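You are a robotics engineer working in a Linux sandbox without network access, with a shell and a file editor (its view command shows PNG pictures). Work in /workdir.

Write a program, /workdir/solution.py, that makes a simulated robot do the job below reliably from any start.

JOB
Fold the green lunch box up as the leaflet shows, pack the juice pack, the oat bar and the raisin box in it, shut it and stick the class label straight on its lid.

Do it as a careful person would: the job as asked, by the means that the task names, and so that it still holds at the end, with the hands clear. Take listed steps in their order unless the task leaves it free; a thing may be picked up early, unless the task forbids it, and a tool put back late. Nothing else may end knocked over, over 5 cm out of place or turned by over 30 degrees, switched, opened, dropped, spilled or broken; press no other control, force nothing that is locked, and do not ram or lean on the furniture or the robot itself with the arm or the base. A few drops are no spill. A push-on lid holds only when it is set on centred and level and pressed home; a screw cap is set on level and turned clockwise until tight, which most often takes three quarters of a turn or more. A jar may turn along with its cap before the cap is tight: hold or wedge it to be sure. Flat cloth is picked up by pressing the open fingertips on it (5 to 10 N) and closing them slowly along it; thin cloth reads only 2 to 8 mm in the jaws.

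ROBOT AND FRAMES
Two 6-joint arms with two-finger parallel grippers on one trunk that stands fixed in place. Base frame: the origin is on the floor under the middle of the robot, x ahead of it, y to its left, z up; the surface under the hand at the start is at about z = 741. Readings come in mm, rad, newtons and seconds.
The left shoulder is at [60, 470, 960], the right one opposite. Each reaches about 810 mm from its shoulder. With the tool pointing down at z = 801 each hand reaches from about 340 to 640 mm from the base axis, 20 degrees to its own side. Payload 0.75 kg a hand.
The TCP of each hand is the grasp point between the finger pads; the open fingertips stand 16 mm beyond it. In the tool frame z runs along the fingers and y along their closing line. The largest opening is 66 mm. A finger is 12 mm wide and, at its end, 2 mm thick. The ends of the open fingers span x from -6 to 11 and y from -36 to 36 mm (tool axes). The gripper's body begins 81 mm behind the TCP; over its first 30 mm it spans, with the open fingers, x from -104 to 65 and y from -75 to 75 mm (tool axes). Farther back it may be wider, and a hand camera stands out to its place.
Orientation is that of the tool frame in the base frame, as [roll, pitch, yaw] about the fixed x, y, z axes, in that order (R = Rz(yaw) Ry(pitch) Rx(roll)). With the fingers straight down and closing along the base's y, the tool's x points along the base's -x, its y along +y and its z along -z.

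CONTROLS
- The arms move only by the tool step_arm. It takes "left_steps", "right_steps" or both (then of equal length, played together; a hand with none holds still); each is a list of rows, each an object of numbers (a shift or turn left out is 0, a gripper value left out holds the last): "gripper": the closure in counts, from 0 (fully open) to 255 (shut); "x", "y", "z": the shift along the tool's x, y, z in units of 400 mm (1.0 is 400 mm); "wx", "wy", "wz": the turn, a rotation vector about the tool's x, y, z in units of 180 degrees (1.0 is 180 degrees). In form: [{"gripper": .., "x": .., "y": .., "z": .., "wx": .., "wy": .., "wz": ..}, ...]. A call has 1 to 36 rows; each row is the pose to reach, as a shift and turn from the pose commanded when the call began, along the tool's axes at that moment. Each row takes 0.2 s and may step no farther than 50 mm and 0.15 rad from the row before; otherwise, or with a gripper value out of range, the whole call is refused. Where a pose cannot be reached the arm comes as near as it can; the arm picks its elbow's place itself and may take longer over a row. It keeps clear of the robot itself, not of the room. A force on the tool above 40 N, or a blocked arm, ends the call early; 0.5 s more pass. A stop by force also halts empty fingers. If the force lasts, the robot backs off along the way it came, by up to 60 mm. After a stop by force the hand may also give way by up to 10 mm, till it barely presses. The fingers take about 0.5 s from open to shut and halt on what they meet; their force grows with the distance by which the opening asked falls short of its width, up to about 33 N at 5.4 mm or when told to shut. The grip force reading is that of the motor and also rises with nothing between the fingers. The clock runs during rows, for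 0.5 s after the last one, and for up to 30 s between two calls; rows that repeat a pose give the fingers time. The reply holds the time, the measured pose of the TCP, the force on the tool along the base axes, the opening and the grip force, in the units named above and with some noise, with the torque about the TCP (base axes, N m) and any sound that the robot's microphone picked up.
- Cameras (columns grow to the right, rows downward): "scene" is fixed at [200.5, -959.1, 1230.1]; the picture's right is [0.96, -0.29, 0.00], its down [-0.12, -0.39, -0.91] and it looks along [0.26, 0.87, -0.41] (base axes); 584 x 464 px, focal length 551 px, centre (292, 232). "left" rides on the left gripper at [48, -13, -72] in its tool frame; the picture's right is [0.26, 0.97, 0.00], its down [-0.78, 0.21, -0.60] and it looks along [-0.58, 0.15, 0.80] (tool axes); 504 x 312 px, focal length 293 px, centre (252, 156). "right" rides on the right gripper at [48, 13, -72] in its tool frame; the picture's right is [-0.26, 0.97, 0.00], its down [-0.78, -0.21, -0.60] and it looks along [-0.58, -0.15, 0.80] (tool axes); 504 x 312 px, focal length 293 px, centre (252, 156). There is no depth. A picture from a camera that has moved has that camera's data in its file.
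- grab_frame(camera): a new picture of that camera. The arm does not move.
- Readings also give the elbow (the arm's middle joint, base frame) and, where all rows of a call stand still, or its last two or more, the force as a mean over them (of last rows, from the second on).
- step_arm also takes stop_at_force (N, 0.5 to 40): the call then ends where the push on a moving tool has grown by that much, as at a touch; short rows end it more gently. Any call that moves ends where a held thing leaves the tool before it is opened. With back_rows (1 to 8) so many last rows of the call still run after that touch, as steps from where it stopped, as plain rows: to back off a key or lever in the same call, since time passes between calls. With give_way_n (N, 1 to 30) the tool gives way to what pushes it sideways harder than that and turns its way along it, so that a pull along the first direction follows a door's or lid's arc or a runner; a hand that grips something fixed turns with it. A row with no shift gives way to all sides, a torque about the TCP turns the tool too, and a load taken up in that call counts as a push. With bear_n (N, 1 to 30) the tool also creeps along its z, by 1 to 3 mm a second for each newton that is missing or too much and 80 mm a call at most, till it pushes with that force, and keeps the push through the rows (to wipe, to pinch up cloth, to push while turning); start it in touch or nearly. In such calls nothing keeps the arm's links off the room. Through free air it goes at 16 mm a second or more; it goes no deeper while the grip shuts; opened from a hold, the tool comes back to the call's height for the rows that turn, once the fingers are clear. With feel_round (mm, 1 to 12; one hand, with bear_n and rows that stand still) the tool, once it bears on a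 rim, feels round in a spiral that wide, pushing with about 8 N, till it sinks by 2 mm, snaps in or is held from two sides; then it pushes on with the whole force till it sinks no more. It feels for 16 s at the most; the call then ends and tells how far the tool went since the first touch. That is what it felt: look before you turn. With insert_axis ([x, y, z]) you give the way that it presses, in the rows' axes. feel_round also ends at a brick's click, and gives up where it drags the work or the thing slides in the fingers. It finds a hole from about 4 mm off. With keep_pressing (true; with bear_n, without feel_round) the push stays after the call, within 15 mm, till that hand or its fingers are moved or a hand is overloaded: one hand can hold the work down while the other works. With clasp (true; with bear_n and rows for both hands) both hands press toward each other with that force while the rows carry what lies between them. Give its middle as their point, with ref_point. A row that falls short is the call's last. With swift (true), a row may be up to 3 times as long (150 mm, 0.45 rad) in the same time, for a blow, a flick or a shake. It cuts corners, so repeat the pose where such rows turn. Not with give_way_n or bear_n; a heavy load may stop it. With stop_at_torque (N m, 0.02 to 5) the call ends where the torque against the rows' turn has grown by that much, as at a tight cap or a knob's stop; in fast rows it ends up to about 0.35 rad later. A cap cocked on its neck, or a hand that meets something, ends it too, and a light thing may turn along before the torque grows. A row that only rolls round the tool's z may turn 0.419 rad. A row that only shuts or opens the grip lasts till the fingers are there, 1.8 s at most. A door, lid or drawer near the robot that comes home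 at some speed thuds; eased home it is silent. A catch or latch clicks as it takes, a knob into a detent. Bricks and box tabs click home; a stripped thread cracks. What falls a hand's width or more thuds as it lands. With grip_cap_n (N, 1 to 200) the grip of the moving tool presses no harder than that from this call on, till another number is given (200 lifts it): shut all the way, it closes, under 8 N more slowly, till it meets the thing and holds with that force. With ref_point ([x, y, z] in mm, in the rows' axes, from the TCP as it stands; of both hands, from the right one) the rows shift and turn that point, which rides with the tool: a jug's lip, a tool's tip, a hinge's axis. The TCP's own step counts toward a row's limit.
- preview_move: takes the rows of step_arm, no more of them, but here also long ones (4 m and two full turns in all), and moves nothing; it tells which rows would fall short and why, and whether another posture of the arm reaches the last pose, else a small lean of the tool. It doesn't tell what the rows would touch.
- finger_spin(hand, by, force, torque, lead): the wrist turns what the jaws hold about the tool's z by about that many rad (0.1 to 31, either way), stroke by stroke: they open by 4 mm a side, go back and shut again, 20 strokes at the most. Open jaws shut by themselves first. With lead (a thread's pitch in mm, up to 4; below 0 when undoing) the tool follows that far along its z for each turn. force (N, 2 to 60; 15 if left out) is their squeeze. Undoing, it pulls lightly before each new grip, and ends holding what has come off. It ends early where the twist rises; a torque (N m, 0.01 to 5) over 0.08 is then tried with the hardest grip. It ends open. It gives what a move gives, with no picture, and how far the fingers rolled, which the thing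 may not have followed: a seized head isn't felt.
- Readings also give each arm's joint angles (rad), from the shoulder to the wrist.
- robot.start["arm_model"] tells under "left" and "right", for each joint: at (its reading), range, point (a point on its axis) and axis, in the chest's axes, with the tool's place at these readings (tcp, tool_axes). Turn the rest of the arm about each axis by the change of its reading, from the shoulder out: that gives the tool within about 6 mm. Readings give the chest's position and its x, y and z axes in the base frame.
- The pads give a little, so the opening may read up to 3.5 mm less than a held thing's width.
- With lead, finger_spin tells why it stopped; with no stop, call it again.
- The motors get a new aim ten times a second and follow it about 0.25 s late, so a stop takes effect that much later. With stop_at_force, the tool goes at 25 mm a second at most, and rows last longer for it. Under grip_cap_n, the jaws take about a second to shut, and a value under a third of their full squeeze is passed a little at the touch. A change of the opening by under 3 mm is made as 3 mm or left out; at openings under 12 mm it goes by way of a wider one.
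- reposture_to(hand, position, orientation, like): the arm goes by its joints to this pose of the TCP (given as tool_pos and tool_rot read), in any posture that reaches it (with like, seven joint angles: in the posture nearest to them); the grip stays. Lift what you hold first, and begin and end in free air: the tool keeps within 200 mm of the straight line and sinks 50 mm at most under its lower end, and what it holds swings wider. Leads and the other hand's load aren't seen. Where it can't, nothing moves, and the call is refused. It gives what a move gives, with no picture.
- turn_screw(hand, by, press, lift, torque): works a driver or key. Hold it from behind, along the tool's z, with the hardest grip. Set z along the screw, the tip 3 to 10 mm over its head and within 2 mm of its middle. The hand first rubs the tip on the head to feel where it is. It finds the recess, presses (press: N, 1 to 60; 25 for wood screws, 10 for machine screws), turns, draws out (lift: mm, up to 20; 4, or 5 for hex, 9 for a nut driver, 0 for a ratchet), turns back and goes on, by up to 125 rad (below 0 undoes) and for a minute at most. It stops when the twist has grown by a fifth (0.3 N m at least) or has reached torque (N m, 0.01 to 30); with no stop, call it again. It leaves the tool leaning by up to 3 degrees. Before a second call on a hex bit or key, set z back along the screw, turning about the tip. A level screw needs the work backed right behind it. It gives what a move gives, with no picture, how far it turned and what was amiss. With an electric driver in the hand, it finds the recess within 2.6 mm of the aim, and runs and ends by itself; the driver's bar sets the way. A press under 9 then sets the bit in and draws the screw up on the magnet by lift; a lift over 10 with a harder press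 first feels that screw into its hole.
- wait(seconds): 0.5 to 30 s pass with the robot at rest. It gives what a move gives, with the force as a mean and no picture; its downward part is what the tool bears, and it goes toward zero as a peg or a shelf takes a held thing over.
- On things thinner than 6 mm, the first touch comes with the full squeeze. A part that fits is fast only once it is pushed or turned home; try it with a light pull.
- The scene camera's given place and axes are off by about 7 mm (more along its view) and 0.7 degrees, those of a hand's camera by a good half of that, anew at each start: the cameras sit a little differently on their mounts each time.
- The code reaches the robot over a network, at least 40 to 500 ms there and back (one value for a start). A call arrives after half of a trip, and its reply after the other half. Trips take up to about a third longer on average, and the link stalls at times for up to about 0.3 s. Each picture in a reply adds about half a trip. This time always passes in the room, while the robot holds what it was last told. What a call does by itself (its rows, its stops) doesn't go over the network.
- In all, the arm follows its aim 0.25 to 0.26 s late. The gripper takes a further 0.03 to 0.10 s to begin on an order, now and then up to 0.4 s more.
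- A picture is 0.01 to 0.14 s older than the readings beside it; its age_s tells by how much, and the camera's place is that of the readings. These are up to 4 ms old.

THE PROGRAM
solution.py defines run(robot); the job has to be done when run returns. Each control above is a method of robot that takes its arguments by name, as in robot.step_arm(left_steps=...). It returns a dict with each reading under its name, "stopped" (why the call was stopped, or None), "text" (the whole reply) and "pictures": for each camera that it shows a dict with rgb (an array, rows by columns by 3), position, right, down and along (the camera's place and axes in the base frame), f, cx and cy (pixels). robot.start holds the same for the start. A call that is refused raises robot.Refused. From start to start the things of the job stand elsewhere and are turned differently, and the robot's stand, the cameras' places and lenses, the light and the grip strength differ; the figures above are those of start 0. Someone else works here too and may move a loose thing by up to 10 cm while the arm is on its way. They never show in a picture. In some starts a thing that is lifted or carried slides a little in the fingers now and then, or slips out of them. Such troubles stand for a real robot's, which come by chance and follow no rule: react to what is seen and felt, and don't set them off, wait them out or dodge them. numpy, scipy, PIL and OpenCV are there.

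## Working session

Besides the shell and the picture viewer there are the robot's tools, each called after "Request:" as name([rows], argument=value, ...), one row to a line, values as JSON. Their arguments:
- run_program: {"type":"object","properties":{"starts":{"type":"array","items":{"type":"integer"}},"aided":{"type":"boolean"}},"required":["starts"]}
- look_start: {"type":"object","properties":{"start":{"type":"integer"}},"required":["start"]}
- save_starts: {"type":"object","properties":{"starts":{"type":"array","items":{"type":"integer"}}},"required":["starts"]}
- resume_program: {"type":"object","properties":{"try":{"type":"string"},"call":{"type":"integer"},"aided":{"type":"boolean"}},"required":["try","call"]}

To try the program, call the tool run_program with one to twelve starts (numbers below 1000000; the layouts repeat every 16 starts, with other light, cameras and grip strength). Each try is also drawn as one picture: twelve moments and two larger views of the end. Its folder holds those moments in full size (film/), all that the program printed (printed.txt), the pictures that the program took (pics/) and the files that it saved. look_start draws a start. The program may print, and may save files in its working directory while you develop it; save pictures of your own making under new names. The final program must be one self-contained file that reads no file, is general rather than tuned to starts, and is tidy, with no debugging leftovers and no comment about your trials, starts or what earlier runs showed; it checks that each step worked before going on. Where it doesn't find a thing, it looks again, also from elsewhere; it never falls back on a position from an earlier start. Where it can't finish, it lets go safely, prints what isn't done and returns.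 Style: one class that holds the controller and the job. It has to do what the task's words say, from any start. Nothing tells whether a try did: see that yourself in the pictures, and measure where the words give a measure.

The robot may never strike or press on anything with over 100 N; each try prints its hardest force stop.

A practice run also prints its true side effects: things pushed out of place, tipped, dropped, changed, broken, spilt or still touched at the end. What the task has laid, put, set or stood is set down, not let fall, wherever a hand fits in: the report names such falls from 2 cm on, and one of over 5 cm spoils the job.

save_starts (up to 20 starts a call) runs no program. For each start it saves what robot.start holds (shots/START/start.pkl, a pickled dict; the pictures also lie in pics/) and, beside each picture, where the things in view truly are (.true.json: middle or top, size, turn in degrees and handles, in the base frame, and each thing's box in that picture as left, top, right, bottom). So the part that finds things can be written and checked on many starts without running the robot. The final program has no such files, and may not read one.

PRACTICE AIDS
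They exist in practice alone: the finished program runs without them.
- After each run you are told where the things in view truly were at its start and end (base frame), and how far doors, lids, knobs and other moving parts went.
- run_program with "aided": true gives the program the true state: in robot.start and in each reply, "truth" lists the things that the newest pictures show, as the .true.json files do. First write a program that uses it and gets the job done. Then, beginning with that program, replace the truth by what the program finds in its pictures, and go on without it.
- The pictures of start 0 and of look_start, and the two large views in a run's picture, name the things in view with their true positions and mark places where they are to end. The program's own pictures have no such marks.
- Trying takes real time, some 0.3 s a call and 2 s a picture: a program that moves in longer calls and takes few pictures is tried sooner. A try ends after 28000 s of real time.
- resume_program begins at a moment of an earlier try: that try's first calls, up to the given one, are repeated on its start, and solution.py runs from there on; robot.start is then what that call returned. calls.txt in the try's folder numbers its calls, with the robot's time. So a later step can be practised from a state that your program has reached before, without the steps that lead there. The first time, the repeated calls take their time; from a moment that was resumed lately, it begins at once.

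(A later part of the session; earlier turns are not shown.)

```bash
cd /workdir; cat dev/src/60_fold.py dev/harness.py dev/build.py; cat /tmp/t.py /tmp/a.py
```

```text
    # ---- Folding ----

    def across(self, name, along=0.0, flip=1, pitch=0.0, base=None):
        """Gives a maker of waypoints in the plane across a crease.

        Its point is (outward, upward) from the crease, and its lean is the direction from the
        fingertips to the wrist, counted like the crease's angle. Pitch leans the hand along the crease.
        """
        panel = self.panels[name]
        base = self.panel_poses()[panel.parent] if base is None else base
        plane = np.array([panel.out, Z])

        def waypoint(point, lean, opening, finger=0):
            back = polar(1, lean) @ plane
            origin = panel.pivot + along * panel.axis + point @ plane + 4.9 * abs(sin(pitch)) * back
            pose = frame(origin, -back * cos(pitch) - panel.axis * sin(pitch), flip * polar(1, lean + 90) @ plane)
            return self.at_tip(base @ pose, opening, finger * flip)
        return waypoint

    def carried_by(self, name):
        return [key for key, panel in self.panels.items() if self.panels[name].index in panel.chain]

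    def pose_of(self, name, angles):
        return self.panel_poses(self.bent(angles))[name]

    @staticmethod
    def spring_back(peak):
        """The angle that a crease keeps of the largest that it was bent to."""
        return 0.58 * peak - 7

    def grip_legs(self, name, edge, heading, flip, poses, slacks=(), axis=None, depth=17.0, opening=30.0):
        """Takes a panel by its faces at a point of its edge, with the wrist toward heading, and leads it through poses.

        With slack, the hand stays behind the panel by that angle about the axis, and only the outer fingertip pushes it.
        """
        grip = frame(vec(*edge, CARD / 2), -vec(*polar(1, heading), 0), flip * Z)
        first = poses[0] @ grip
        first[:3, 3] = apply(self.panel_poses()[name], grip[:3, 3])
        aside = first @ shift(-flip * np.clip((first[2, 3] - self.state[TABLE] - 12) / 2, 5, opening / 2) * Y)
        reach = min(depth, (aside[2, 3] - self.state[TABLE] - 4) / max(-first[2, 2], 0.01))
        grip = grip @ shift(depth * Z)
        axis = self.panels[name].axis if axis is None else axis
        back = shift(-CARD / 2 * Z) @ grip
        lead = [self.at_tip(pose @ turn(axis, -slack, back[:3, 3]) @ back, 4 + depth * sin(min(slack, 90)) + slack / 15, OUTER * flip)
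                if slack else self.at_tip(pose @ grip, 0) for pose, slack in itertools.zip_longest(poses, slacks)]
        return dict(enter=[self.at_tip(aside @ shift(ahead * Z), wide, OUTER * flip)
                           for ahead, wide in ((-50, opening + 20), (-12, opening), (reach, opening))],
                    grip=[self.at_tip(blend(first @ shift(reach * Z), poses[0] @ grip, 0.7), 9), lead[0]],
                    lead=lead[1:],
                    leave=[self.at_tip(poses[-1] @ grip @ shift(-out * Z), wide)
                           for out, wide in ((0, 12), (0, 24), (depth + 12, 24), (depth + 55, OPEN))])

    def lead(self, legs):
        """Runs the legs of a grip on a panel's faces. False if the fingers missed the card."""
        self.move(legs['enter'], stride=12)
        self.move(legs['grip'], stride=8, dwell=2)
        if not 1.0 < self.width() < 5.0:
            self.move(legs['enter'][::-1], stride=15)
            return False
        self.move(legs['lead'])
        self.move(legs['leave'])
        return True

    def bending(self, name, plan, variants, moving=None, **more):
        """The stroke that takes a panel so far over that it springs back to where it is wanted."""
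        def act(legs, peak, **_):
            self.expect({name: self.spring_back(peak) if self.lead(legs) else self.angle(name)})
        return Stroke(f'fold the {name}', plan, act, variants, moving or self.carried_by(name), **more)

    def sliding(self, places):
        """Slides the box along places by its front wall."""
        now = self.angle('front')

        def plan(angles, x, lean, flip):
            poses = [self.pose_of('front', {'front': a}) for a in spread(*angles, 6)]
            poses += list(standing(places, self.state[TABLE]) @ inv(self.footing()) @ poses[-1])
            return self.grip_legs('front', (x, -112.7), lean - 90, flip, poses, depth=24)

        def act(legs, **_):
            if self.lead(legs):
                self.state = self.placed(places[-1])
            self.expect({'front': max(now, 45)})

        angles = [(now, now)] if now > 50 else [(max(now, 39), 90), (62, 90), (55, 60)] if now > 16 else ()
        return Stroke('slide the box', plan, act, choices(angles=angles, x=(28, -28), lean=(0, 25, -25), flip=(1, -1)), self.panels)

    def dragging(self, places):
        """Drags the box along places under the fingertips; it cannot be turned that way."""
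        def plan(y, flip):
            poses = standing(places, self.state[TABLE]) @ frame(vec(0, y, CARD), -Z, flip * X)
            return dict(enter=[self.at_tip(shift(height * Z) @ poses[0], OPEN) for height in (80, 8, 1)],
                        lead=[self.at_tip(pose, OPEN) for pose in poses],
                        leave=[self.at_tip(shift(height * Z) @ poses[-1], OPEN) for height in (5, 90)])

        def act(legs, **_):
            self.move(legs['enter'], stride=15)
            self.move(legs['lead'][:1], push=10, dwell=1)
            self.move(legs['lead'], stride=15, push=10)
            self.move(legs['leave'])
            self.state = self.placed(places[-1])
            self.review(slide=20)

        return Stroke('drag the box', plan, act, choices(y=(30, 0), flip=(1, -1)))

    def pinching(self, name, alongs):
        """Bends a flat panel up: one finger pins the card behind the crease, the other lifts the edge."""
        dips = (2.4, 2.0, 2.8, 1.5, 2.4, 3.3, 1.0, 2.0)
        dip = dips[self.tries[f'lift the {name}'] % len(dips)]

        def plan(tilt, **place):
            at = self.across(name, base=self.footing(), **place)
            length, angle = self.panels[name].length, max(self.angle(name), 0)
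            slant = min(angle + dip, 16)
            lean = 90 + angle - slant
            heel = vec(-4.6, CARD / 2)
            span = length * (cos(slant) - 0.06 * sin(slant)) - heel[0]
            wide = min(span + 4, OPEN)
            return dict(enter=[at(heel + polar(height, lean), lean, wide, INNER) for height in (75, 6 + length * sin(slant))],
                        touch=[at(heel + polar(1, lean), lean, wide, INNER)],
                        press=[at(heel, lean, wide, INNER)],
                        lift=[at(heel, a, span - 4.2 - 3.3 * ((a - lean + 15) // 22), INNER)
                              for a in (lean, lean, *spread(lean, 90 + tilt, 7.6))],
                        leave=[at(heel + (0, 3), 85 + tilt, span - 4, INNER), at(heel + (0, 6), 110, wide, INNER),
                               at(heel + (15, 0) + polar(80, 110), 110, OPEN, INNER)])

        def act(legs, **_):
            push = 22 if self.angle(name) < 5 else 16
            self.move(legs['enter'], stride=15)
            self.settle(legs['enter'][-1], 1.2)
            with contextlib.suppress(Setback):
                self.move(legs['touch'], stride=4)
                self.move(legs['press'], dwell=2, push=push)
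                self.move(legs['lift'], swing=8, push=0.7 * push)
            self.move(legs['leave'])
            self.expect({name: 28}, 25, slide=6)

        return Stroke(f'lift the {name}', plan, act, choices(tilt=(50, 40), along=alongs, pitch=(0, 12, -12), flip=(1, -1)), self.carried_by(name))

    def raising_front(self):
        def plan(peak, start, x, lean, flip):
            angles = through([max(self.angle('front'), start)], [peak], [peak], [self.spring_back(peak) + 4])
            return self.grip_legs('front', (x, -112.7), lean - 90, flip, [self.pose_of('front', {'front': a}) for a, in angles])

        if self.angle('front') < 19:
            return self.pinching('front', (40, -40))
        return self.bending('front', plan, choices(peak=(147, 140), start=(38, 62), x=(35, -35), lean=(0, 25, -25), flip=(1, -1)))

    def raising_back(self, side):
        """The back wall has no free edge, so it is led by an ear."""
        x, ear = SIDES[side], f'{side} back ear'

        def plan(peak, lean, flip):
            start = max(self.angle('back') + 3, 18)
            keys = (start, max(self.angle(ear), 64 - 1.2 * start)), (90, 5), *[(peak, -12)] * 3, (self.spring_back(peak) + 4, 5)
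            poses = [self.pose_of(ear, {'back': a, ear: e}) for a, e in through(*keys)]
            return self.grip_legs(ear, (133 * x, 102), 90 - x * lean, flip, poses, depth=22)

        if self.angle(ear) + self.angle('back') < 27:
            return self.pinching(ear, (-78 * x,))
        return self.bending('back', plan, choices(peak=(145, 142), lean=(35, 42), flip=(1, -1)))

    def turning_ear(self, name):
        """While the ear is turned, the far end of its wall is pressed on the table, so that the box does not turn along."""
        wall = self.panels[name].parent
        x, y = self.panels[name].out[0], self.panels[wall].out[1]

        def plan(peak, lean, flip):
            footing = self.footing()
            keys = (self.angle(name), 0), (90, 3), *[(peak, 6)] * 2, (90, 3), (self.spring_back(peak) + 3, 0)
            poses = [footing @ turn(-x * Y, heel, 100 * x * X) @ inv(footing) @ self.pose_of(name, {name: angle})
                     for angle, heel in through(*keys)]
            edge = np.interp(lean, (0, 40), (131, 145)) * x, np.interp(lean, (0, 40), (103.5, 95.5)) * y
            return self.grip_legs(name, edge, y * (90 - x * lean), flip, poses, depth=20)

        peaks, leans = ((148,), (10, 25, -5)) if wall == 'front' else ((130, 125), (45, 43, 48))
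        return self.bending(name, plan, choices(peak=peaks, lean=leans, flip=(1, -1)))

    def heeling(self, side):
        """Heels the tray over on the crease of a side wall, by the front ear, so that the table bends the crease."""
        x, outer, ear = SIDES[side], self.panels[f'{side} outer'], f'{side} front ear'

        def plan(peak, lean, flip):
            footing, now = self.footing(), (self.angle('front'), self.angle(ear))
            keys = (*now, 0, 0), (90, 90, 0, 0), (90, 90, 12, 2), (90, 90, peak, 2), (90, 90, peak, 2), (90, 90, 0, 0), (*now, 0, 0)
            poses = [shift(-sink * Z) @ footing @ turn(-outer.axis, heel, outer.pivot) @ inv(footing) @ self.pose_of(ear, {'front': wall, ear: e})
                     for wall, e, heel, sink in through(*keys)]
            return self.grip_legs(ear, (125 * x, -107), -90 - x * lean, flip, poses, depth=32)

        return self.bending(f'{side} outer', plan, choices(peak=(53,), lean=(0, -10), flip=(1, -1)), self.panels, support=[170 * x * X])

    def creasing(self, side):
        """Takes a side wall so deep that the fingers span its two upper creases, and bends the lowest one alone."""
        name = f'{side} outer'

        def plan(peak, **place):
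            at, angle, rest = self.across(name, **place), self.angle(name), self.spring_back(peak) + 2
            lean = max(angle + 3, 28)

            def under(depth, gap):
                return at(polar(123, angle) - polar(depth, lean) - polar(gap, lean + 90), lean, OPEN, OUTER)

            def holding(angle, opening=0, radius=45):
                return at(polar(radius, angle), angle, opening)

            return dict(enter=[under(-45, 8), under(-8, 14), under(78, np.clip(angle - 15, 5, 14))],
                        grip=[holding(lean + 7, 6), holding(lean + 7)],
                        lead=[holding(a) for a, in through([lean + 7], [peak], [peak], [rest])],
                        leave=[holding(rest, 14), holding(rest, 36), holding(rest, 36, 135), holding(rest, OPEN, 175)])

        x = SIDES[side]
        return self.bending(name, plan, choices(peak=(94,), along=(6 * x,), pitch=(0, 10 * x), flip=(1, -1)))

    def rolling(self, side):
        """Curls a side wall up by its edge, pushes it down inside with one fingertip, and squeezes and leans it into its slots."""
        names = [f'{side} {part}' for part in ('outer', 'top', 'inner')]
        x, inner = SIDES[side], names[-1]

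        def plan(pitch, flip):
            keys = through((66, 4, 4, 0), (88, 17, 15, 0), (85, 38, 17, 0), (85, 56, 24, 25), (85, 60, 35, 100))
            legs = self.grip_legs(inner, (221 * x, 0), 90 - x * (90 + pitch), flip,
                                  [self.pose_of(inner, dict(zip(names, key))) for key in keys], keys[:, 3], depth=22)
            del legs['leave']
            at = self.across(names[0], 0, flip, x * pitch, self.footing())
            low = self.across(names[0], 6 * x, flip, x * (pitch + 4), self.footing())

            def pushing(slope, out, lean, opening=None):
                tip = vec(-3, 62.5) + polar(out, 180 + slope)
                return at(tip, lean, opening or 4 - tip[0], INNER)

            return dict(legs, swap=[pushing(0, 38, 78, 5), pushing(2, 38, 104, 5), pushing(7, 38, 104, OPEN), pushing(12, 38, 78, OPEN)],
                        push=[pushing(22, 42, 84), pushing(38, 44, 90), pushing(55, 45, 90)],
                        squeeze=[at(vec(-3.4, 18), 90, 0)],
                        regrip=[low(vec(-4, 16), 90, opening) for opening in (14, 0)],
                        lean=[(low(vec(-8, 16), 90 + lean, 8 + 40 * sin(lean), INNER)[0], 0) for lean in np.arange(4, 37, 3.5)],
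                        leave=[low(vec(4, height), 90, OPEN, OUTER) for height in (22, 110)])

        def act(legs, **_):
            clicks = self.clicks
            self.move(legs['enter'], stride=12)
            self.move(legs['grip'], stride=8, dwell=2)
            held = sum(opening == 0 for _, opening in legs['lead'])
            self.move(legs['lead'][:held])
            self.insist(legs['lead'][held:][::-3][::-1], swing=4)
            self.insist(legs['swap'] + legs['push'], stride=6)
            self.insist(legs['squeeze'], stride=8, dwell=3)
            for _ in range(40):
                if self.width() > 10:
                    self.note(self.robot.wait(seconds=5))
            if 6 < self.width() < 10:
                self.insist(legs['regrip'], dwell=2)
                self.insist(legs['regrip'][-1:], dwell=3, push=20)
                for i, (pose, _) in enumerate(legs['lean']):
                    latched = self.clicks >= clicks + 2
                    self.insist([(pose, 0)], swing=0.1, push=21 + 1.2 * i)
                    if latched:
                        break
                self.insist([(pose, self.width() + 20)], dwell=3)
            self.insist(legs['leave'])
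            if self.clicks >= clicks + 2:
                self.done.add(side)
                self.state = self.bent({name: 89 for name in names + ['front', 'back', f'{side} front ear', f'{side} back ear']})
            self.review([(['front'], 60, 92), (['back'], 60, 92)], slide=15)

        return Stroke(f'lock the {side} wall', plan, act, choices(pitch=(22, 26), flip=(x, -x)), names + ['front'])

    def tray_strokes(self):
        """The strokes that can come next in folding the tray."""
        if self.angle('front') < 50 and self.angle('back') < 40:
            return [self.raising_front()]
        if self.angle('back') < 40:
            return [self.raising_back(side) for side in SIDES if self.angle(f'{side} back ear') > max(self.angle(f'{s} back ear') for s in SIDES) - 10]
        strokes = []
        for side in SIDES:
            ears = [name for name in (f'{side} front ear', f'{side} back ear') if self.angle(name) < 52]
            if ears:
                strokes += map(self.turning_ear, ears)
            elif self.angle(f'{side} outer') < 33:
                strokes.append(self.heeling(side) if self.angle(f'{side} outer') < 15 else self.creasing(side))
        return strokes or [self.rolling(side) for side in SIDES if side not in self.done]


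import builtins,pickle,base64,zlib,time,traceback
np.set_printoptions(precision=1,suppress=True,linewidth=220)
MOCK=None
_out=open('out.txt','w')
def print(*a): builtins.print(*a,file=_out,flush=True)
TN={'front':'front wall','back':'back wall','lid':'lid','flap':'tuck flap'}
for _s in SIDES:
    TN.update({f'{_s} front ear':f'{_s} front ear',f'{_s} back ear':f'{_s} back ear',f'{_s} outer':f'{_s} outer wall',f'{_s} top':f'{_s} wall top',f'{_s} inner':f'{_s} inner wall',f'{_s} wing':f'{_s} lid wing'})
def abbr(n): return ''.join(w[0] for w in n.split()) if ' ' in n else n[:2]
class Spy:
    def __init__(s,r): s.r=r; s.start=r.start; s.Refused=r.Refused; s.n=0; s.truth={}; s.new={}; s.note(r.start); s.log=[]
    def note(s,L):
        s.new={t['name'].replace('green lunch box ',''):t for t in L.get('truth') or []}; s.truth.update(s.new)
    def __getattr__(s,name):
        def call(**k):
            L=getattr(s.r,name)(**k); s.n+=1; s.note(L)
            if name!='grab_frame':
                extra=[l for l in L['text'].split('\n') if not l.startswith(('left_','right_','t:','chest','left joints','right joints','stops so far'))]
                if extra: print('  !',s.n,' '.join(extra).split(';')[0][:110])
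            return L
        return call
KEEP=('aim','adrift','push','variant','command','friction','opening','hand','things','casts','state','covariance','load','workers','table','memory','clicks','done','tries')
class Dev(LunchBoxJob):
    verbose=0; cheat=False
    def __init__(s,robot):
        super().__init__(Spy(robot)); s.obs=[]; s.pics={}; s.ck={}
        if CKPT:
            d=pickle.loads(zlib.decompress(base64.b85decode(CKPT))); s.robot.n=d.pop('n'); s.robot.truth=d.pop('truth'); s.__dict__.update(d)
    def mark(s,name):
        s.ck[name]=pickle.dumps(dict({k:getattr(s,k) for k in KEEP if hasattr(s,k)},n=s.robot.n,truth=s.robot.truth)); print('== MARK',name,s.robot.n,'t',s.reply['t'],'cpu',round(time.process_time()))
    def prepare(s,cam,pic):
        v=super().prepare(cam,pic); v.n=s.robot.n
        s.pics[v.n,cam]=dict(pic={k:x for k,x in pic.items() if k!='rgb'},reply={k:x for k,x in s.reply.items() if k not in('pictures','truth','text','arm_model')},truth=s.robot.new,state=s.state.copy())
        return v
    def brief(s,T=None):
        T=s.robot.new if T is None else T; b=T.get('green lunch box'); o=''
        if b: o='d%s %.1f t%s '%(apply(inv(s.footing()),vec(*b['centre'])-1.5*Z),wrap(b['yaw']-s.state[YAW]),b['tilt'])
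        return o+' '.join('%s=%.0f'%(abbr(n),T[t]['now']) for n,t in TN.items() if t in T and abs(T[t]['now']-s.angle(n))>1.5)
    def observe(s,views,doubts=(),*a,**k):
        s.obs.append(dict(views=[(v.n,v.camera) for v in views],doubts=doubts,a=a,k=k,state=s.state.copy(),cov=s.covariance.copy(),things=pickle.dumps({n:(t.body.corners,t.pose) for n,t in s.things.items()}),casts={c:[np.median(x,0)] if x else [] for c,x in s.casts.items()},truth=dict(s.robot.truth)))
        old=s.state.copy(); ok=super().observe(views,doubts,*a,**k); T={}
        for v in views: T.update(s.pics[v.n,v.camera]['truth'])
        s.obs[-1].update(after=s.state.copy(),seen=T,ok=ok)
        print('obs%d'%(len(s.obs)-1),views[-1].n,''.join(v.camera[0] for v in views),'ok' if ok else 'FAIL','%d/%d'%s.quality[::-1],'mv %.0f %.0f'%(norm((s.state-old)[:2]),(s.state-old)[YAW]),' '.join('%s:%.0f'%(abbr(n) if n!='floor' else 'tip',s.angle(n)) for n,p in s.panels.items() if abs(s.state-old)[p.index]>2),'|',s.brief(T))
        if s.cheat:
            for n,t in TN.items():
                if t in T and abs(T[t]['now']-s.angle(n))>3: s.state[s.panels[n].index]=T[t]['now']
        return ok
    def move(s,w,*a,**k):
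        try: super().move(w,*a,**k)
        finally:
            if s.verbose:
                R=s.footing()[:3,:3]
                print('  mv',s.robot.n,'err',(apply(s.tool(),TIP)-apply(w[-1][0],TIP))@R,'F',(np.array(s.reply[s.hand+'_contact_force'])@R).round(),'w %.0f/%.1f %.0f'%(w[-1][1],s.width(),s.reply[s.hand+'_gripper_force']),s.brief())
    def perform(s,*strokes,**k):
        def spy(st):
            def act(legs,**v):
                d=s.state[:3]-SHOULDER[s.hand]
                print('DO',s.robot.n,'t%.0f'%s.reply['t'],st.name,st.plan.__qualname__.split('.')[1],s.hand[0],*[x if isinstance(x,str) else np.int32(x) for x in v.values()],'@%.0f %.0f %.0f'%(*s.state[:2],wrap(s.state[YAW])),'r%.0f/%.0f'%(norm(d[:2]),wrap(s.state[YAW]-bearing(d))))
                if MOCK: MOCK.doing=st.name
                return st.act(legs,**v)
            return st._replace(act=act)
        return super().perform(*map(spy,strokes),**k)
    def why(s,st,hand='left',chart=True):
        make,variants,moving=st.plan,st.variants,st.moving
        R=np.arange(260,661,50); A=np.arange(-180,180,10); M=np.full((len(R),len(A)),-1.); PP=s.panel_poses()
        for v in variants:
            poses,_=s.course(make(**v)); B=[(b,p) for p in poses for b in [s.lens[hand]]+s.gripper]
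            g={n:s.gap(B,apply(PP[n],s.panels[n].body.cloud)) for n in s.panels if n not in moving}; g['table']=min(apply(p,b.corners)[:,2].min() for b,p in B)-s.state[TABLE]
            bad={n:round(x) for n,x in g.items() if x<1}
            if bad: print(*v.values(),bad); continue
            mv=np.array([[s.footing(s.placed((60+r,SHOULDER[hand][1],a))) for a in A] for r in R])@inv(s.footing())
            for b in(1,-1): M=np.maximum(M,s.joint_room(s.inverse(hand,mv[:,:,None]@np.array(poses),b)))
        d=s.state[:3]-SHOULDER[hand]; print('    -180     -90      0        90   now r %.0f yaw %.0f'%(norm(d[:2]),wrap(s.state[YAW]-bearing(d))))
        for r,m in zip(R,M):
            if chart and m.max()>0: print(r,''.join('#' if x>.15 else '+' if x>0 else '.' for x in m))
    def check_things(s):
        T=s.robot.truth; o=''
        for n,t in s.things.items():
            k={'feeder':'class label'}.get(n,n)
            if k in T: o+=' %s %s %.1f'%(n[:3],t.pose[:3,3]-T[k]['centre'],wrap(bearing(t.pose[:,0])-T[k]['yaw'],180))
        print('things',o)
    def angles(s,cam='scene'):
        s.snap(cam); T=s.robot.truth; print('   now',' '.join('%s=%.0f'%(abbr(n),T[t]['now']) for n,t in TN.items() if t in T and abs(T[t]['now'])>2))
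def run(robot):
    j=Dev(robot)
    try: test(j)
    except Exception as e: print(*['%s:%d'%(f.name,f.lineno) for f in traceback.extract_tb(e.__traceback__)][1:],repr(e))
    finally:
        j.mark('end'); pickle.dump(dict(obs=j.obs,pics=j.pics,ck=j.ck),open('log.pkl','wb'))
# usage: build.py [try mark] < test.py
import sys,glob,pickle,base64,zlib
src=''.join(open(f).read() for f in sorted(glob.glob('/workdir/dev/src/*.py')))
ck=''
if len(sys.argv)>2:
    d=glob.glob(f'/workdir/runs/{sys.argv[1]}*')[0]; b=pickle.load(open(d+'/log.pkl','rb'))['ck'][sys.argv[2]]
    ck=base64.b85encode(zlib.compress(b)).decode(); print('resume',d.split('/')[-1],pickle.loads(b)['n'])
t=sys.stdin.read(); open('/workdir/dev/last_test.py','w').write(t)
s=src+'\nCKPT=%r\n'%ck+open('/workdir/dev/harness.py').read()+t
compile(s,'s','exec'); open('/workdir/solution.py','w').write(s)
def st(j,tag,*names):
    j.snap('scene'); T=j.robot.truth; b=T['green lunch box']
    print(tag,j.robot.n,'w%.1f'%j.width(),'box',apply(inv(j.footing()),vec(*b['centre']))[:2].round(),round(wrap(b['yaw']-j.state[YAW])),b['tilt'],*['%s=%.1f'%(abbr(n),T[TN[n]]['now']) for n in TN if any(k in n for k in names)],(np.array(j.reply[j.hand+'_contact_force'])@j.footing()[:3,:3]).round())
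def tray(j,n=36):
    for k in range(n):
        S=j.tray_strokes()
        if not S: return
        j.perform(*S); j.mark('s%d'%j.robot.n)
def st(j,tag,*names):
    j.snap('scene'); T=j.robot.truth; b=T['green lunch box']
    print(tag,j.robot.n,'w%.1f'%j.width(),'box',apply(inv(j.footing()),vec(*b['centre']))[:2].round(),round(wrap(b['yaw']-j.state[YAW])),b['tilt'],*['%s=%.1f'%(abbr(n),T[TN[n]]['now']) for n in TN if any(k in n for k in names)],(np.array(j.reply[j.hand+'_contact_force'])@j.footing()[:3,:3]).round())
def tray(j,n=36):
    for k in range(n):
        S=j.tray_strokes()
        if not S: return
        j.perform(*S); j.mark('s%d'%j.robot.n)
def test(j):
    j.cheat=True; j.survey(); j.check_things(); j.mark('survey'); tray(j)
```

```bash
cd /workdir; dev/o.sh 'XXXX' | cut -c1-200
```

```text
# 068_start0
obs0 3 s ok 120/141 mv 6 1  | d[-7.7  5.7  1.9] 0.5 t0 
obs1 7 s ok 116/138 mv 2 0  | d[-4.8  3.9  2.3] 0.5 t0 
obs2 14 l ok 82/82 mv 3 0  | d[-5.7  7.2 -0.1] 0.3 t0 
obs3 16 l ok 74/84 mv 2 -0  | d[-7.4  6.8  0.7] 0.4 t0 
obs4 18 l ok 41/42 mv 3 0  | d[-5.5  8.8  0.1] 0.3 t0 
obs5 20 l ok 40/51 mv 6 -0  | d[-2.7  3.3  0.9] 0.5 t0 
obs6 22 l ok 38/56 mv 2 0  | d[-4.3  4.7  1.9] 0.5 t0 
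obs7 25 r ok 120/123 mv 1 0  | d[-4.2  3.7  1.4] 0.4 t0 
obs8 27 r ok 69/79 mv 5 0  | d[-4.  -1.2  2.8] 0.1 t0 
obs9 29 r ok 44/53 mv 0 -0  | d[-4.1 -0.8  1.7] 0.2 t0 
obs10 31 r ok 42/50 mv 1 0  | d[-3.7 -1.6  0.8] 0.1 t0 
obs11 33 r ok 35/42 mv 0 -0  | d[-3.8 -1.4  0.2] 0.2 t0 
obs12 35 r ok 31/32 mv 1 0  | d[-3.5 -2.8  0.3] 0.1 t0 
obs13 37 r ok 49/66 mv 1 0  | d[-3.4 -4.   0.4] 0.1 t0 
obs14 39 r ok 55/57 mv 0 -0  | d[-3.2 -3.8 -0.1] 0.1 t0 
things  lea [ -86.4   -6.5 -132.4] -85.6 jui [ 4.8  0.3 -0.4] -0.1 oat [9.7 4.  0.1] -0.1 rai [ 6.9 -0.9 -0.4] 0.3 fee [ 6.8  1.1 -0.4] -0.5
== MARK survey 53 t 96.7 cpu 8
obs15 56 r ok 54/54 mv 1 -0  | d[-3.2 -4.7  0. ] 0.1 t0 
DO 56 t105 lift the front pinching r 50 -40 0 1 @352 -134 -60 r445/-109
obs16 63 sr ok 149/156 mv 6 0 fr:23 | d[-2.7 -4.5  0.1] -0.1 t0 
== MARK s63 63 t 115.0 cpu 9
obs17 65 r ok 55/60 mv 0 0  | d[-2.9 -4.6 -0.2] -0.2 t0 
DO 65 t121 fold the front raising_front r 140 62 35 25 1 @356 -131 -60 r450/-109
obs18 71 sr ok 139/151 mv 3 0 fr:66 | d[-3.1 -7.2 -0.5] 0.8 t0 
== MARK s71 71 t 133.3 cpu 10
obs19 73 r ok 61/61 mv 3 1  | d[-3.7 -4.3 -0.6] 0.1 t0 
DO 73 t138 lift the left back ear pinching r 50 78 -12 -1 @357 -131 -59 r450/-108
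obs20 81 sr ok 177/186 mv 5 1 fr:64 lbe:21 | d[-3.7 -3.2 -0.5] -0.4 t0 fr=67
== MARK s81 81 t 148.6 cpu 11
obs21 83 r ok 72/72 mv 1 -0  | d[-4.1 -2.5 -0.5] -0.4 t0 
DO 83 t151 lift the left back ear pinching r 50 78 0 -1 @358 -136 -59 r448/-107
obs22 90 sr ok 193/201 mv 4 1 fr:63 lbe:30 | d[-4.  -3.3 -0.3] 0.5 t0 fr=67
== MARK s90 90 t 160.3 cpu 11
obs23 92 r ok 52/56 mv 0 -0  | d[-3.9 -3.7 -0.3] 0.5 t0 
DO 92 t175 slide the box sliding r [66 66] 28 25 1 @361 -139 -58 r447/-105
obs24 98 sr ok 169/189 mv 2 0  | d[-7.  -0.6  0.3] 0.1 t0 
obs25 101 r ok 63/64 mv 3 0  | d[-5.7  1.6 -0.9] -0.1 t0 
DO 101 t198 fold the back raising_back r 145 35 -1 @459 -260 3 r450/-25
obs26 108 sr ok 217/265 mv 13 -7 ba:69 | d[-4.5 -1.  -1.5] -0.2 t0 fr=67 lbe=12 lw=-13
== MARK s108 108 t 218.1 cpu 23
obs27 110 r ok 56/61 mv 1 0  | d[-4.6 -1.8 -1.6] -0.6 t0 
DO 110 t222 fold the left front ear turning_ear r 148 10 1 @453 -270 -3 r440/-30
obs28 117 sr ok 190/199 mv 3 0 fr:61 lfe:75 | d[-5.6  0.1 -1.4] 0.2 t0 
== MARK s117 117 t 239.0 cpu 24
obs29 119 r ok 33/35 mv 0 -0  | d[-6.   0.1 -1.3] 0.3 t0 rbe=-1
DO 119 t246 fold the right front ear turning_ear r 148 -5 1 @456 -269 -3 r444/-30
obs30 126 sr ok 209/219 mv 3 -0 fr:55 ba:65 rfe:73 | d[-5.4  1.1 -1. ] -0.5 t0 rbe=-1
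== MARK s126 126 t 265.4 cpu 25
obs31 128 r ok 22/23 mv 1 -0  | d[-5.4  1.6 -1. ] -0.4 t0 rbe=-1
DO 128 t293 drag the box dragging r 0 1 @455 -267 -4 r444/-31
obs32 134 sr ok 129/133 mv 10 0  | d[-5.1  0.9 -1. ] 0.2 t0 rbe=-1
obs33 136 r ok 71/75 mv 0 0  | d[-5.3  0.5 -1.1] 0.1 t0 
DO 136 t306 fold the left back ear turning_ear r 130 43 -1 @506 -242 -3 r501/-30
obs34 143 sr ok 148/155 mv 2 -1 lbe:71 | d[-5.6  1.  -1.1] 0.3 t0 li=-2 lbe=68
== MARK s143 143 t 322.9 cpu 46
obs35 145 r ok 59/60 mv 0 0  | d[-5.4  0.7 -1. ] 0.3 t0 li=-2 lbe=68
DO 145 t326 fold the left outer heeling r 53 0 -1 @504 -243 -4 r499/-31
obs36 151 sr FAIL 37/165 mv 0 0  | d[ 13.7 -53.   -1. ] -23.7 t0 fr=62 li=-1 lfe=57 lbe=68 lo=15
obs37 153 sr ok 210/219 mv 57 -24  | d[-5.9 -1.6 -1. ] -0.2 t0 rbe=-1
== MARK s154 154 t 347.8 cpu 49
obs38 156 r ok 62/62 mv 1 -0  | d[-5.7 -2.3 -0.9] 0.1 t0 rbe=-1
DO 156 t369 slide the box sliding r [61 61] 28 25 1 @520 -298 -28 r491/-49
obs39 162 sr ok 159/165 mv 2 1  | d[-2.5 -6.5 -0.9] 0.2 t0 rbe=-1
obs40 164 r ok 51/53 mv 0 -0  | d[-2.5 -6.2 -0.9] 0.3 t0 
DO 164 t390 fold the right back ear turning_ear r 130 45 1 @360 -97 -67 r479/-119
obs41 170 sr ok 150/153 mv 3 1  | d[-3.4 -5.  -0.9] 0.2 t0 rt=0
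== MARK s170 170 t 404.2 cpu 63
obs42 172 r ok 66/67 mv 1 -0  | d[-2.8 -5.8 -0.9] 0.3 t0 rt=0
DO 172 t413 slide the box sliding r [59 59] 28 25 1 @359 -99 -66 r476/-117
obs43 178 sr ok 152/158 mv 1 1  | d[-2.  -5.9 -0.9] -0.6 t0 fr=59 ro=0 rt=0
obs44 180 r ok 82/86 mv 1 -0  | d[-1.7 -5.5 -0.9] -0.5 t0 fr=59 rt=0
DO 180 t427 fold the right outer heeling r 53 -10 1 @498 -120 -76 r560/-114
obs45 187 sr ok 183/191 mv 17 7 lo:16 rfe:69 ro:16 | d[-2.1 -5.  -0.8] 0.5 t0 fr=64 rfe=67 rt=1 ri=0
== MARK s187 187 t 444.1 cpu 69
test:1564 tray:1562 perform:1527 perform:877 make_way:957 Setback('there is no room to fold the left outer')
== MARK end 187 t 444.1 cpu 72
# 068_start12
obs0 3 s ok 123/143 mv 26 -1  | d[-8.1  9.  -2.3] -0.2 t0 
obs1 7 s ok 87/103 mv 2 -0  | d[ 0.3  4.4 -1.9] -0.1 t0 
obs2 14 l ok 86/87 mv 3 -0  | d[-1.8  5.9 -2.4] -0.1 t0 
obs3 16 l ok 97/105 mv 3 -0  | d[ 0.7  3.8 -2.9] -0.1 t0 
obs4 18 l ok 40/41 mv 1 0  | d[ 1.1  4.1 -2.4] -0.1 t0 
obs5 20 l ok 64/68 mv 2 -0  | d[-1.2  4.6 -2.5] -0.1 t0 
obs6 22 l ok 55/60 mv 0 0  | d[-1.1  4.6 -2.1] -0.1 t0 
obs7 24 l ok 59/63 mv 1 -0  | d[-1.2  3.6 -0.7] -0.1 t0 
obs8 26 l ok 50/56 mv 0 0  | d[-1.3  3.6 -0.3] -0.1 t0 
obs9 28 l ok 50/51 mv 0 0  | d[-1.1  3.6 -0.2] -0.1 t0 
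obs10 31 r ok 107/115 mv 3 0  | d[-0.1  0.7 -0.2] -0.5 t0 
obs11 33 r ok 103/108 mv 0 0  | d[ 0.1  0.3 -0.5] -0.5 t0 
obs12 35 r ok 70/72 mv 0 -0  | d[-0.   0.6 -0.5] -0.5 t0 
obs13 37 r ok 57/60 mv 1 0  | d[ 0.3 -0.1 -0.2] -0.5 t0 
test:1564 survey:1178 seek:1157 Setback('the juice pack is not to be seen')
== MARK end 62 t 146.9 cpu 8
# 068_start13
obs0 3 s ok 124/137 mv 15 3  | d[ -1.7 -11.1  -3.7] 0.7 t0 
obs1 7 s ok 110/137 mv 1 -0  | d[ 1.8 -9.  -4.1] -1.1 t0 
obs2 14 l ok 90/96 mv 6 0  | d[ 1.5 -3.3 -2.3] -1.2 t0 
obs3 16 l ok 88/100 mv 1 -0  | d[ 1.5 -2.3 -0.6] -1.2 t0 
obs4 18 l ok 38/39 mv 8 0  | d[-6.6  0.2 -1.4] -1.3 t0 
obs5 20 l ok 38/41 mv 0 -0  | d[-6.5  0.3  0.3] -1.3 t0 
obs6 22 l ok 71/84 mv 4 0  | d[-7.2  4.6  1.1] -1.4 t0 
obs7 25 l ok 48/48 mv 1 0  | d[-7.9  5.7  1. ] -1.5 t0 
obs8 27 l ok 51/57 mv 0 0  | d[-7.7  5.9  1.1] -1.5 t0 
obs9 29 l ok 54/59 mv 1 0  | d[-8.2  6.   1.5] -1.5 t0 
obs10 32 r ok 111/113 mv 7 -1  | d[-2.7  1.9  1.6] -0.9 t0 
obs11 34 r ok 62/77 mv 0 -0  | d[-2.4  1.7  1.4] -0.8 t0 
obs12 36 r ok 37/40 mv 4 -0  | d[ 0.8 -0.7  1.1] -0.4 t0 
obs13 38 r ok 34/36 mv 0 0  | d[ 0.5 -0.6  0.8] -0.5 t0 
obs14 40 r ok 57/64 mv 1 -0  | d[ 1.1 -0.8  1.4] -0.4 t0 
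obs15 43 r ok 29/37 mv 0 0  | d[ 1.2 -0.8  1.5] -0.4 t0 
obs16 45 r ok 35/43 mv 0 0  | d[ 1.2 -0.8  1.4] -0.4 t0 
obs17 47 r ok 67/73 mv 0 0  | d[ 1.2 -0.5  2.1] -0.4 t0 
things  lea [ -85.4   -2.2 -134.6] 82.3 jui [181.3 611.8  -2.6] 88.3 oat [ 1.2 -6.5 -2.1] -0.1 rai [ 0.5 -1.4 -2.6] -0.1 fee [ 0.6  1.2 -2.6] 0.5
== MARK survey 71 t 165.8 cpu 9
obs18 74 r ok 59/59 mv 0 -0  | d[ 1.  -0.3  2.1] -0.3 t0 
DO 74 t176 lift the front pinching r 50 40 12 1 @416 -11 72 r581/20
obs19 82 sr ok 173/189 mv 4 -1 fr:0 | d[-1.2  0.   2.1] 0.4 t0 
== MARK s82 82 t 188.0 cpu 10
obs20 84 r ok 56/56 mv 1 0  | d[-0.6 -0.   2.1] 0.1 t0 
DO 84 t191 lift the front pinching r 50 40 12 1 @413 -9 72 r580/19
obs21 92 sr ok 173/187 mv 3 -1 fr:0 | d[-1.3  0.2  2.1] 0.8 t0 
== MARK s92 92 t 203.3 cpu 11
obs22 94 r ok 57/57 mv 1 0  | d[-0.7  0.1  2. ] 0.5 t0 
DO 94 t206 lift the front pinching r 50 40 12 1 @410 -10 72 r578/19
obs23 101 sr ok 169/184 mv 6 -0 fr:1 | d[-0.3  0.2  2. ] 0.7 t0 
== MARK s101 101 t 217.8 cpu 11
obs24 103 r ok 57/57 mv 0 0  | d[0.1 0.1 2. ] 0.4 t0 
DO 103 t221 lift the front pinching r 50 40 12 1 @404 -11 72 r573/18
obs25 111 sr ok 171/187 mv 3 0 fr:0 | d[-1.1  0.6  1.9] 0.3 t0 
== MARK s111 111 t 233.2 cpu 12
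obs26 113 r ok 57/57 mv 1 0  | d[-0.7  0.1  1.9] 0.1 t0 
DO 113 t236 lift the front pinching r 50 40 12 1 @400 -11 72 r571/19
obs27 122 sr ok 170/182 mv 4 1 fr:0 | d[-0.2 -0.   1.9] 0.2 t0 
== MARK s122 122 t 249.8 cpu 13
obs28 124 r ok 57/57 mv 0 0  | d[0.3 0.1 1.9] 0.0 t0 
DO 124 t253 lift the front pinching r 50 40 12 1 @396 -12 73 r568/19
obs29 131 sr ok 167/180 mv 4 1 fr:-0 | d[-0.8 -0.   1.9] -0.1 t0 
== MARK s131 131 t 264.0 cpu 13
obs30 133 r ok 58/58 mv 0 0  | d[-0.4 -0.2  1.8] -0.3 t0 
DO 133 t268 lift the front pinching r 50 40 12 1 @392 -13 74 r565/20
obs31 141 sr ok 164/176 mv 5 -0 fr:0 | d[-0.4  0.6  1.8] 0.2 t0 
== MARK s141 141 t 279.2 cpu 14
obs32 143 r ok 56/56 mv 0 0  | d[-0.2  0.6  1.8] -0.0 t0 
DO 143 t282 lift the front pinching r 50 40 12 1 @388 -15 74 r561/20
obs33 151 sr ok 164/175 mv 3 -0 fr:-1 | d[-0.2  0.3  1.8] 0.4 t0 lo=0
== MARK s151 151 t 293.9 cpu 14
obs34 153 r ok 57/57 mv 1 0  | d[ 0.1 -0.1  1.8] 0.3 t0 lo=0
DO 153 t297 lift the front pinching r 50 40 12 1 @384 -15 74 r558/19
obs35 162 sr ok 158/170 mv 5 0 fr:-0 | d[-0.6  0.3  1.8] -0.1 t0 lo=0 li=-0
== MARK s162 162 t 310.5 cpu 15
obs36 164 r ok 57/57 mv 1 0  | d[-0.   0.3  1.8] -0.3 t0 lo=0 li=-0
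DO 164 t314 lift the front pinching r 50 40 12 1 @378 -16 74 r554/19
obs37 172 sr ok 160/172 mv 3 -0 fr:-0 | d[-0.4  0.1  1.8] -0.0 t0 lo=0 li=-0
== MARK s172 172 t 325.3 cpu 16
obs38 174 r ok 56/56 mv 0 0  | d[-0.1 -0.1  1.8] -0.2 t0 lo=0 li=-0
DO 174 t329 lift the front pinching r 50 40 12 1 @375 -17 74 r552/19
obs39 181 sr ok 157/167 mv 4 0 fr:-0 | d[-0.9  0.6  1.8] 0.6 t0 lo=0 li=-0
== MARK s181 181 t 339.8 cpu 16
obs40 183 r ok 56/56 mv 0 0  | d[-0.6  0.3  1.8] 0.5 t0 lo=0 li=-0
DO 183 t343 lift the front pinching r 50 40 12 1 @370 -17 74 r550/19
obs41 193 sr ok 157/167 mv 2 0 fr:-0 | d[-0.1 -0.   1.8] 0.3 t0 lo=0 li=-0
== MARK s193 193 t 357.1 cpu 17
obs42 195 r ok 56/57 mv 0 0  | d[ 0.2 -0.   1.8] 0.2 t0 lo=0 li=-0
DO 195 t360 lift the front pinching r 50 40 12 1 @368 -17 75 r548/19
  ! 203 stopped in row 10 (right hand): the force on the tool passed its limit at 40 N (the readings are from after th
obs43 206 sr ok 147/156 mv 5 4 fr:-0 | d[-0.1  0.3  1.8] 0.8 t0 lo=0 li=-0
== MARK s206 206 t 375.1 cpu 18
obs44 209 r ok 58/58 mv 0 0  | d[-0.  -0.   1.7] 0.6 t0 lo=0 li=-0
DO 209 t379 lift the front pinching r 50 40 12 1 @363 -16 79 r546/23
obs45 217 sr ok 153/162 mv 3 -0 fr:-0 | d[-0.9  0.2  1.7] 0.8 t0 lo=0 li=-0
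== MARK s217 217 t 391.7 cpu 18
obs46 219 r ok 56/57 mv 1 0  | d[-0.5 -0.1  1.7] 0.7 t0 lo=0 li=-0
DO 219 t395 lift the front pinching r 50 40 12 1 @360 -17 79 r544/23
obs47 226 sr ok 153/161 mv 3 -0 fr:-0 | d[-1.4  0.3  1.7] 0.7 t0 lo=0 li=-0
== MARK s226 226 t 405.9 cpu 19
obs48 228 r ok 57/57 mv 0 0  | d[-1.   0.3  1.7] 0.6 t0 lo=0 li=-0
DO 228 t409 lift the front pinching r 50 40 12 1 @357 -18 79 r541/23
  ! 234 stopped in row 9 (right hand): the force on the tool passed its limit at 40 N (the readings are from after the
obs49 237 sr ok 142/149 mv 3 4 fr:-0 | d[-0.7  0.3  1.7] 0.3 t0 lo=0 li=-0
== MARK s237 237 t 422.1 cpu 20
obs50 240 r ok 57/57 mv 0 0  | d[-0.5  0.1  1.7] 0.2 t0 lo=0 li=-0
DO 240 t426 lift the front pinching r 50 40 12 1 @354 -18 84 r539/27
  ! 245 stopped in row 2 (right hand): the force on the tool passed its limit at 40 N (the readings are from after the
test:1564 tray:1562 perform:1527 perform:889 act:1525 act:1315 move:1514 move:353 drive:328 Setback('stopped in row 2 (right hand): the force on the tool passed its limit at 40 N (the readings are fro
== MARK end 245 t 435.5 cpu 20
# 068_start2
obs0 3 s ok 108/117 mv 1 1  | d[ 6.7 -4.4  4.4] -0.1 t0 
obs1 7 s ok 106/116 mv 3 -0  | d[12.9 -7.4  5.1] -0.1 t0 
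obs2 14 l ok 68/71 mv 11 -0  | d[ 2.  -4.3  1. ] 0.1 t0 
obs3 16 l ok 50/58 mv 9 -0  | d[-6.5 -3.2  1.9] 0.2 t0 
obs4 18 l ok 43/45 mv 5 0  | d[-5.   2.1  1.4] -0.0 t0 
obs5 20 l ok 39/43 mv 2 0  | d[-5.6  3.5 -0.7] -0.1 t0 
obs6 22 l ok 62/71 mv 1 -0  | d[-6.   2.3 -1. ] -0.0 t0 
obs7 25 l ok 22/26 mv 1 -0  | d[-6.6  1.5 -0.4] -0.0 t0 
obs8 27 l ok 41/50 mv 0 -0  | d[-6.5  1.4  0.3] -0.0 t0 
obs9 29 l ok 34/48 mv 0 0  | d[-6.4  1.5  0.4] -0.0 t0 
things  lea [ -29.7  -87.3 -132.9] -85.0 jui [ 5.7 -4.2 -0.9] -0.3 oat [ 7.  -4.4 -0.4] -1.2 rai [15.6 -3.2 -0.9] -1.5 fee [ 9.  -0.8 -0.9] -0.2
== MARK survey 42 t 78.8 cpu 7
obs10 44 l ok 65/66 mv 0 -0  | d[-6.4  1.6  0.3] 0.0 t0 
DO 44 t84 lift the front pinching l 50 -40 0 1 @324 357 -15 r287/8
obs11 52 sl ok 165/172 mv 5 -1 fr:3 | d[-7.6  1.7  0.4] 0.6 t0 
== MARK s52 52 t 94.8 cpu 8
obs12 54 l ok 65/66 mv 0 0  | d[-7.2  1.8  0.5] 0.6 t0 
DO 54 t98 lift the front pinching l 50 -40 0 1 @326 361 -16 r288/7
obs13 61 sl ok 161/169 mv 6 -1 fr:11 | d[-7.5  1.6  0.6] 0.5 t0 
== MARK s61 61 t 108.3 cpu 9
obs14 63 l ok 65/66 mv 0 0  | d[-7.2  1.5  0.6] 0.4 t0 
DO 63 t111 lift the front pinching l 50 -40 0 1 @329 367 -16 r288/5
obs15 71 sl ok 153/159 mv 8 -2  | d[-6.8  2.1  0.7] 0.2 t0 
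== MARK s71 71 t 123.0 cpu 9
obs16 73 l ok 97/105 mv 1 0  | d[-5.9  1.8  0.7] 0.1 t0 
DO 73 t129 fold the front raising_front l 147 38 35 0 1 @332 373 -18 r289/1
obs17 79 sl ok 167/185 mv 6 0 fr:72 | d[-6.4 -0.3  0.7] 1.1 t0 lfe=3
== MARK s79 79 t 143.6 cpu 11
obs18 81 l ok 59/60 mv 2 0  | d[-6.4  1.3  0.6] 0.7 t0 
DO 81 t149 lift the right back ear pinching l 50 -78 -12 1 @338 374 -18 r294/1
obs19 89 sl ok 162/170 mv 10 3 fr:68 rbe:9 | d[-6.9  1.6  0.7] 0.6 t0 fr=70
== MARK s89 89 t 160.4 cpu 11
obs20 91 l ok 58/59 mv 0 0  | d[-6.8  2.   0.6] 0.4 t0 fr=70
DO 91 t163 lift the right back ear pinching l 50 -78 -12 1 @337 363 -14 r297/7
obs21 98 sl ok 169/176 mv 5 2 rbe:31 | d[-6.8  2.5  0.7] 0.5 t0 fr=70
== MARK s98 98 t 173.7 cpu 12
obs22 100 l ok 69/73 mv 1 -0  | d[-5.5  2.4  0.4] 0.8 t0 
DO 100 t180 fold the back raising_back l 145 35 -1 @335 358 -13 r296/9
obs23 107 sl ok 148/177 mv 19 9 fr:66 ba:66 | d[-4.8  3.5  0.7] 0.1 t0 fr=69 ba=69 rbe=14 rw=-10
== MARK s107 107 t 201.2 cpu 13
obs24 109 l FAIL 3/3 mv 0 0  | d[-4.8  3.5  0.7] 0.1 t0 ba=69
obs25 111 sl ok 108/114 mv 5 -1  | d[-6.2 -1.7  0.6] 0.7 t0 fr=69 ba=69
obs26 113 l FAIL 5/5 mv 0 0  | d[-6.2 -1.7  0.6] 0.7 t0 fr=69 ba=69
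obs27 115 sl ok 85/91 mv 1 -0  | d[-6.6 -1.2  0.6] 0.8 t0 fr=69 rbe=14
obs28 117 l FAIL 5/5 mv 0 0  | d[-6.6 -1.2  0.6] 0.8 t0 fr=69 rbe=14
obs29 119 sl ok 85/92 mv 1 0  | d[-7.4 -0.8  0.6] 0.8 t0 fr=69 rbe=14
obs30 121 l FAIL 4/4 mv 0 0  | d[-7.4 -0.8  0.6] 0.8 t0 fr=69 rbe=14
obs31 123 sl ok 90/95 mv 0 -0  | d[-7.4 -1.2  0.6] 0.8 t0 fr=69 rbe=14 rw=-10
obs32 125 l FAIL 5/6 mv 0 0  | d[-7.4 -1.2  0.6] 0.8 t0 fr=69 rbe=14 rw=-10
obs33 127 sl ok 83/90 mv 0 0  | d[-7.1 -1.2  0.6] 0.7 t0 fr=69 rbe=14 ri=1
obs34 129 l FAIL 4/4 mv 0 0  | d[-7.1 -1.2  0.6] 0.7 t0 fr=69 rbe=14 ri=1
obs35 131 sl ok 86/92 mv 0 0  | d[-7.  -1.5  0.6] 0.7 t0 fr=69 rbe=14 ro=1 ri=1
obs36 133 l FAIL 5/5 mv 0 0  | d[-7.  -1.5  0.6] 0.7 t0 fr=69 rbe=14 ro=1 ri=1
obs37 135 sl ok 88/95 mv 0 -0  | d[-7.4 -1.6  0.6] 0.8 t0 fr=69 li=0 rbe=14 ri=1 rw=-10
obs38 137 l FAIL 4/5 mv 0 0  | d[-7.4 -1.6  0.6] 0.8 t0 fr=69 li=0 rbe=14 ri=1 rw=-10
obs39 139 sl ok 84/90 mv 0 -0  | d[-7.4 -1.2  0.6] 0.8 t0 fr=69 li=0 fl=-0 rbe=14 ro=1 ri=1 rw=-10
obs40 141 l FAIL 5/5 mv 0 0  | d[-7.4 -1.2  0.6] 0.8 t0 fr=69 li=0 fl=-0 rbe=14 ro=1 ri=1 rw=-10
obs41 143 sl ok 85/92 mv 0 0  | d[-7.4 -1.3  0.6] 0.8 t0 fr=69 li=0 fl=-0 lfe=1 rbe=14 ro=1 ri=1 rw=-10
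obs42 145 l FAIL 6/6 mv 0 0  | d[-7.4 -1.3  0.6] 0.8 t0 fr=69 li=0 fl=-0 lfe=1 rbe=14 ro=1 ri=1 rw=-10
obs43 147 sl ok 87/94 mv 0 -0  | d[-7.3 -1.3  0.6] 0.8 t0 fr=69 ba=69 li=0 fl=-0 lfe=1 rbe=14 ro=1 ri=1 rw=-10
test:1564 tray:1562 perform:1527 perform:890 Setback('the hand cannot get there to fold the left front ear')
== MARK end 147 t 233.3 cpu 21
```

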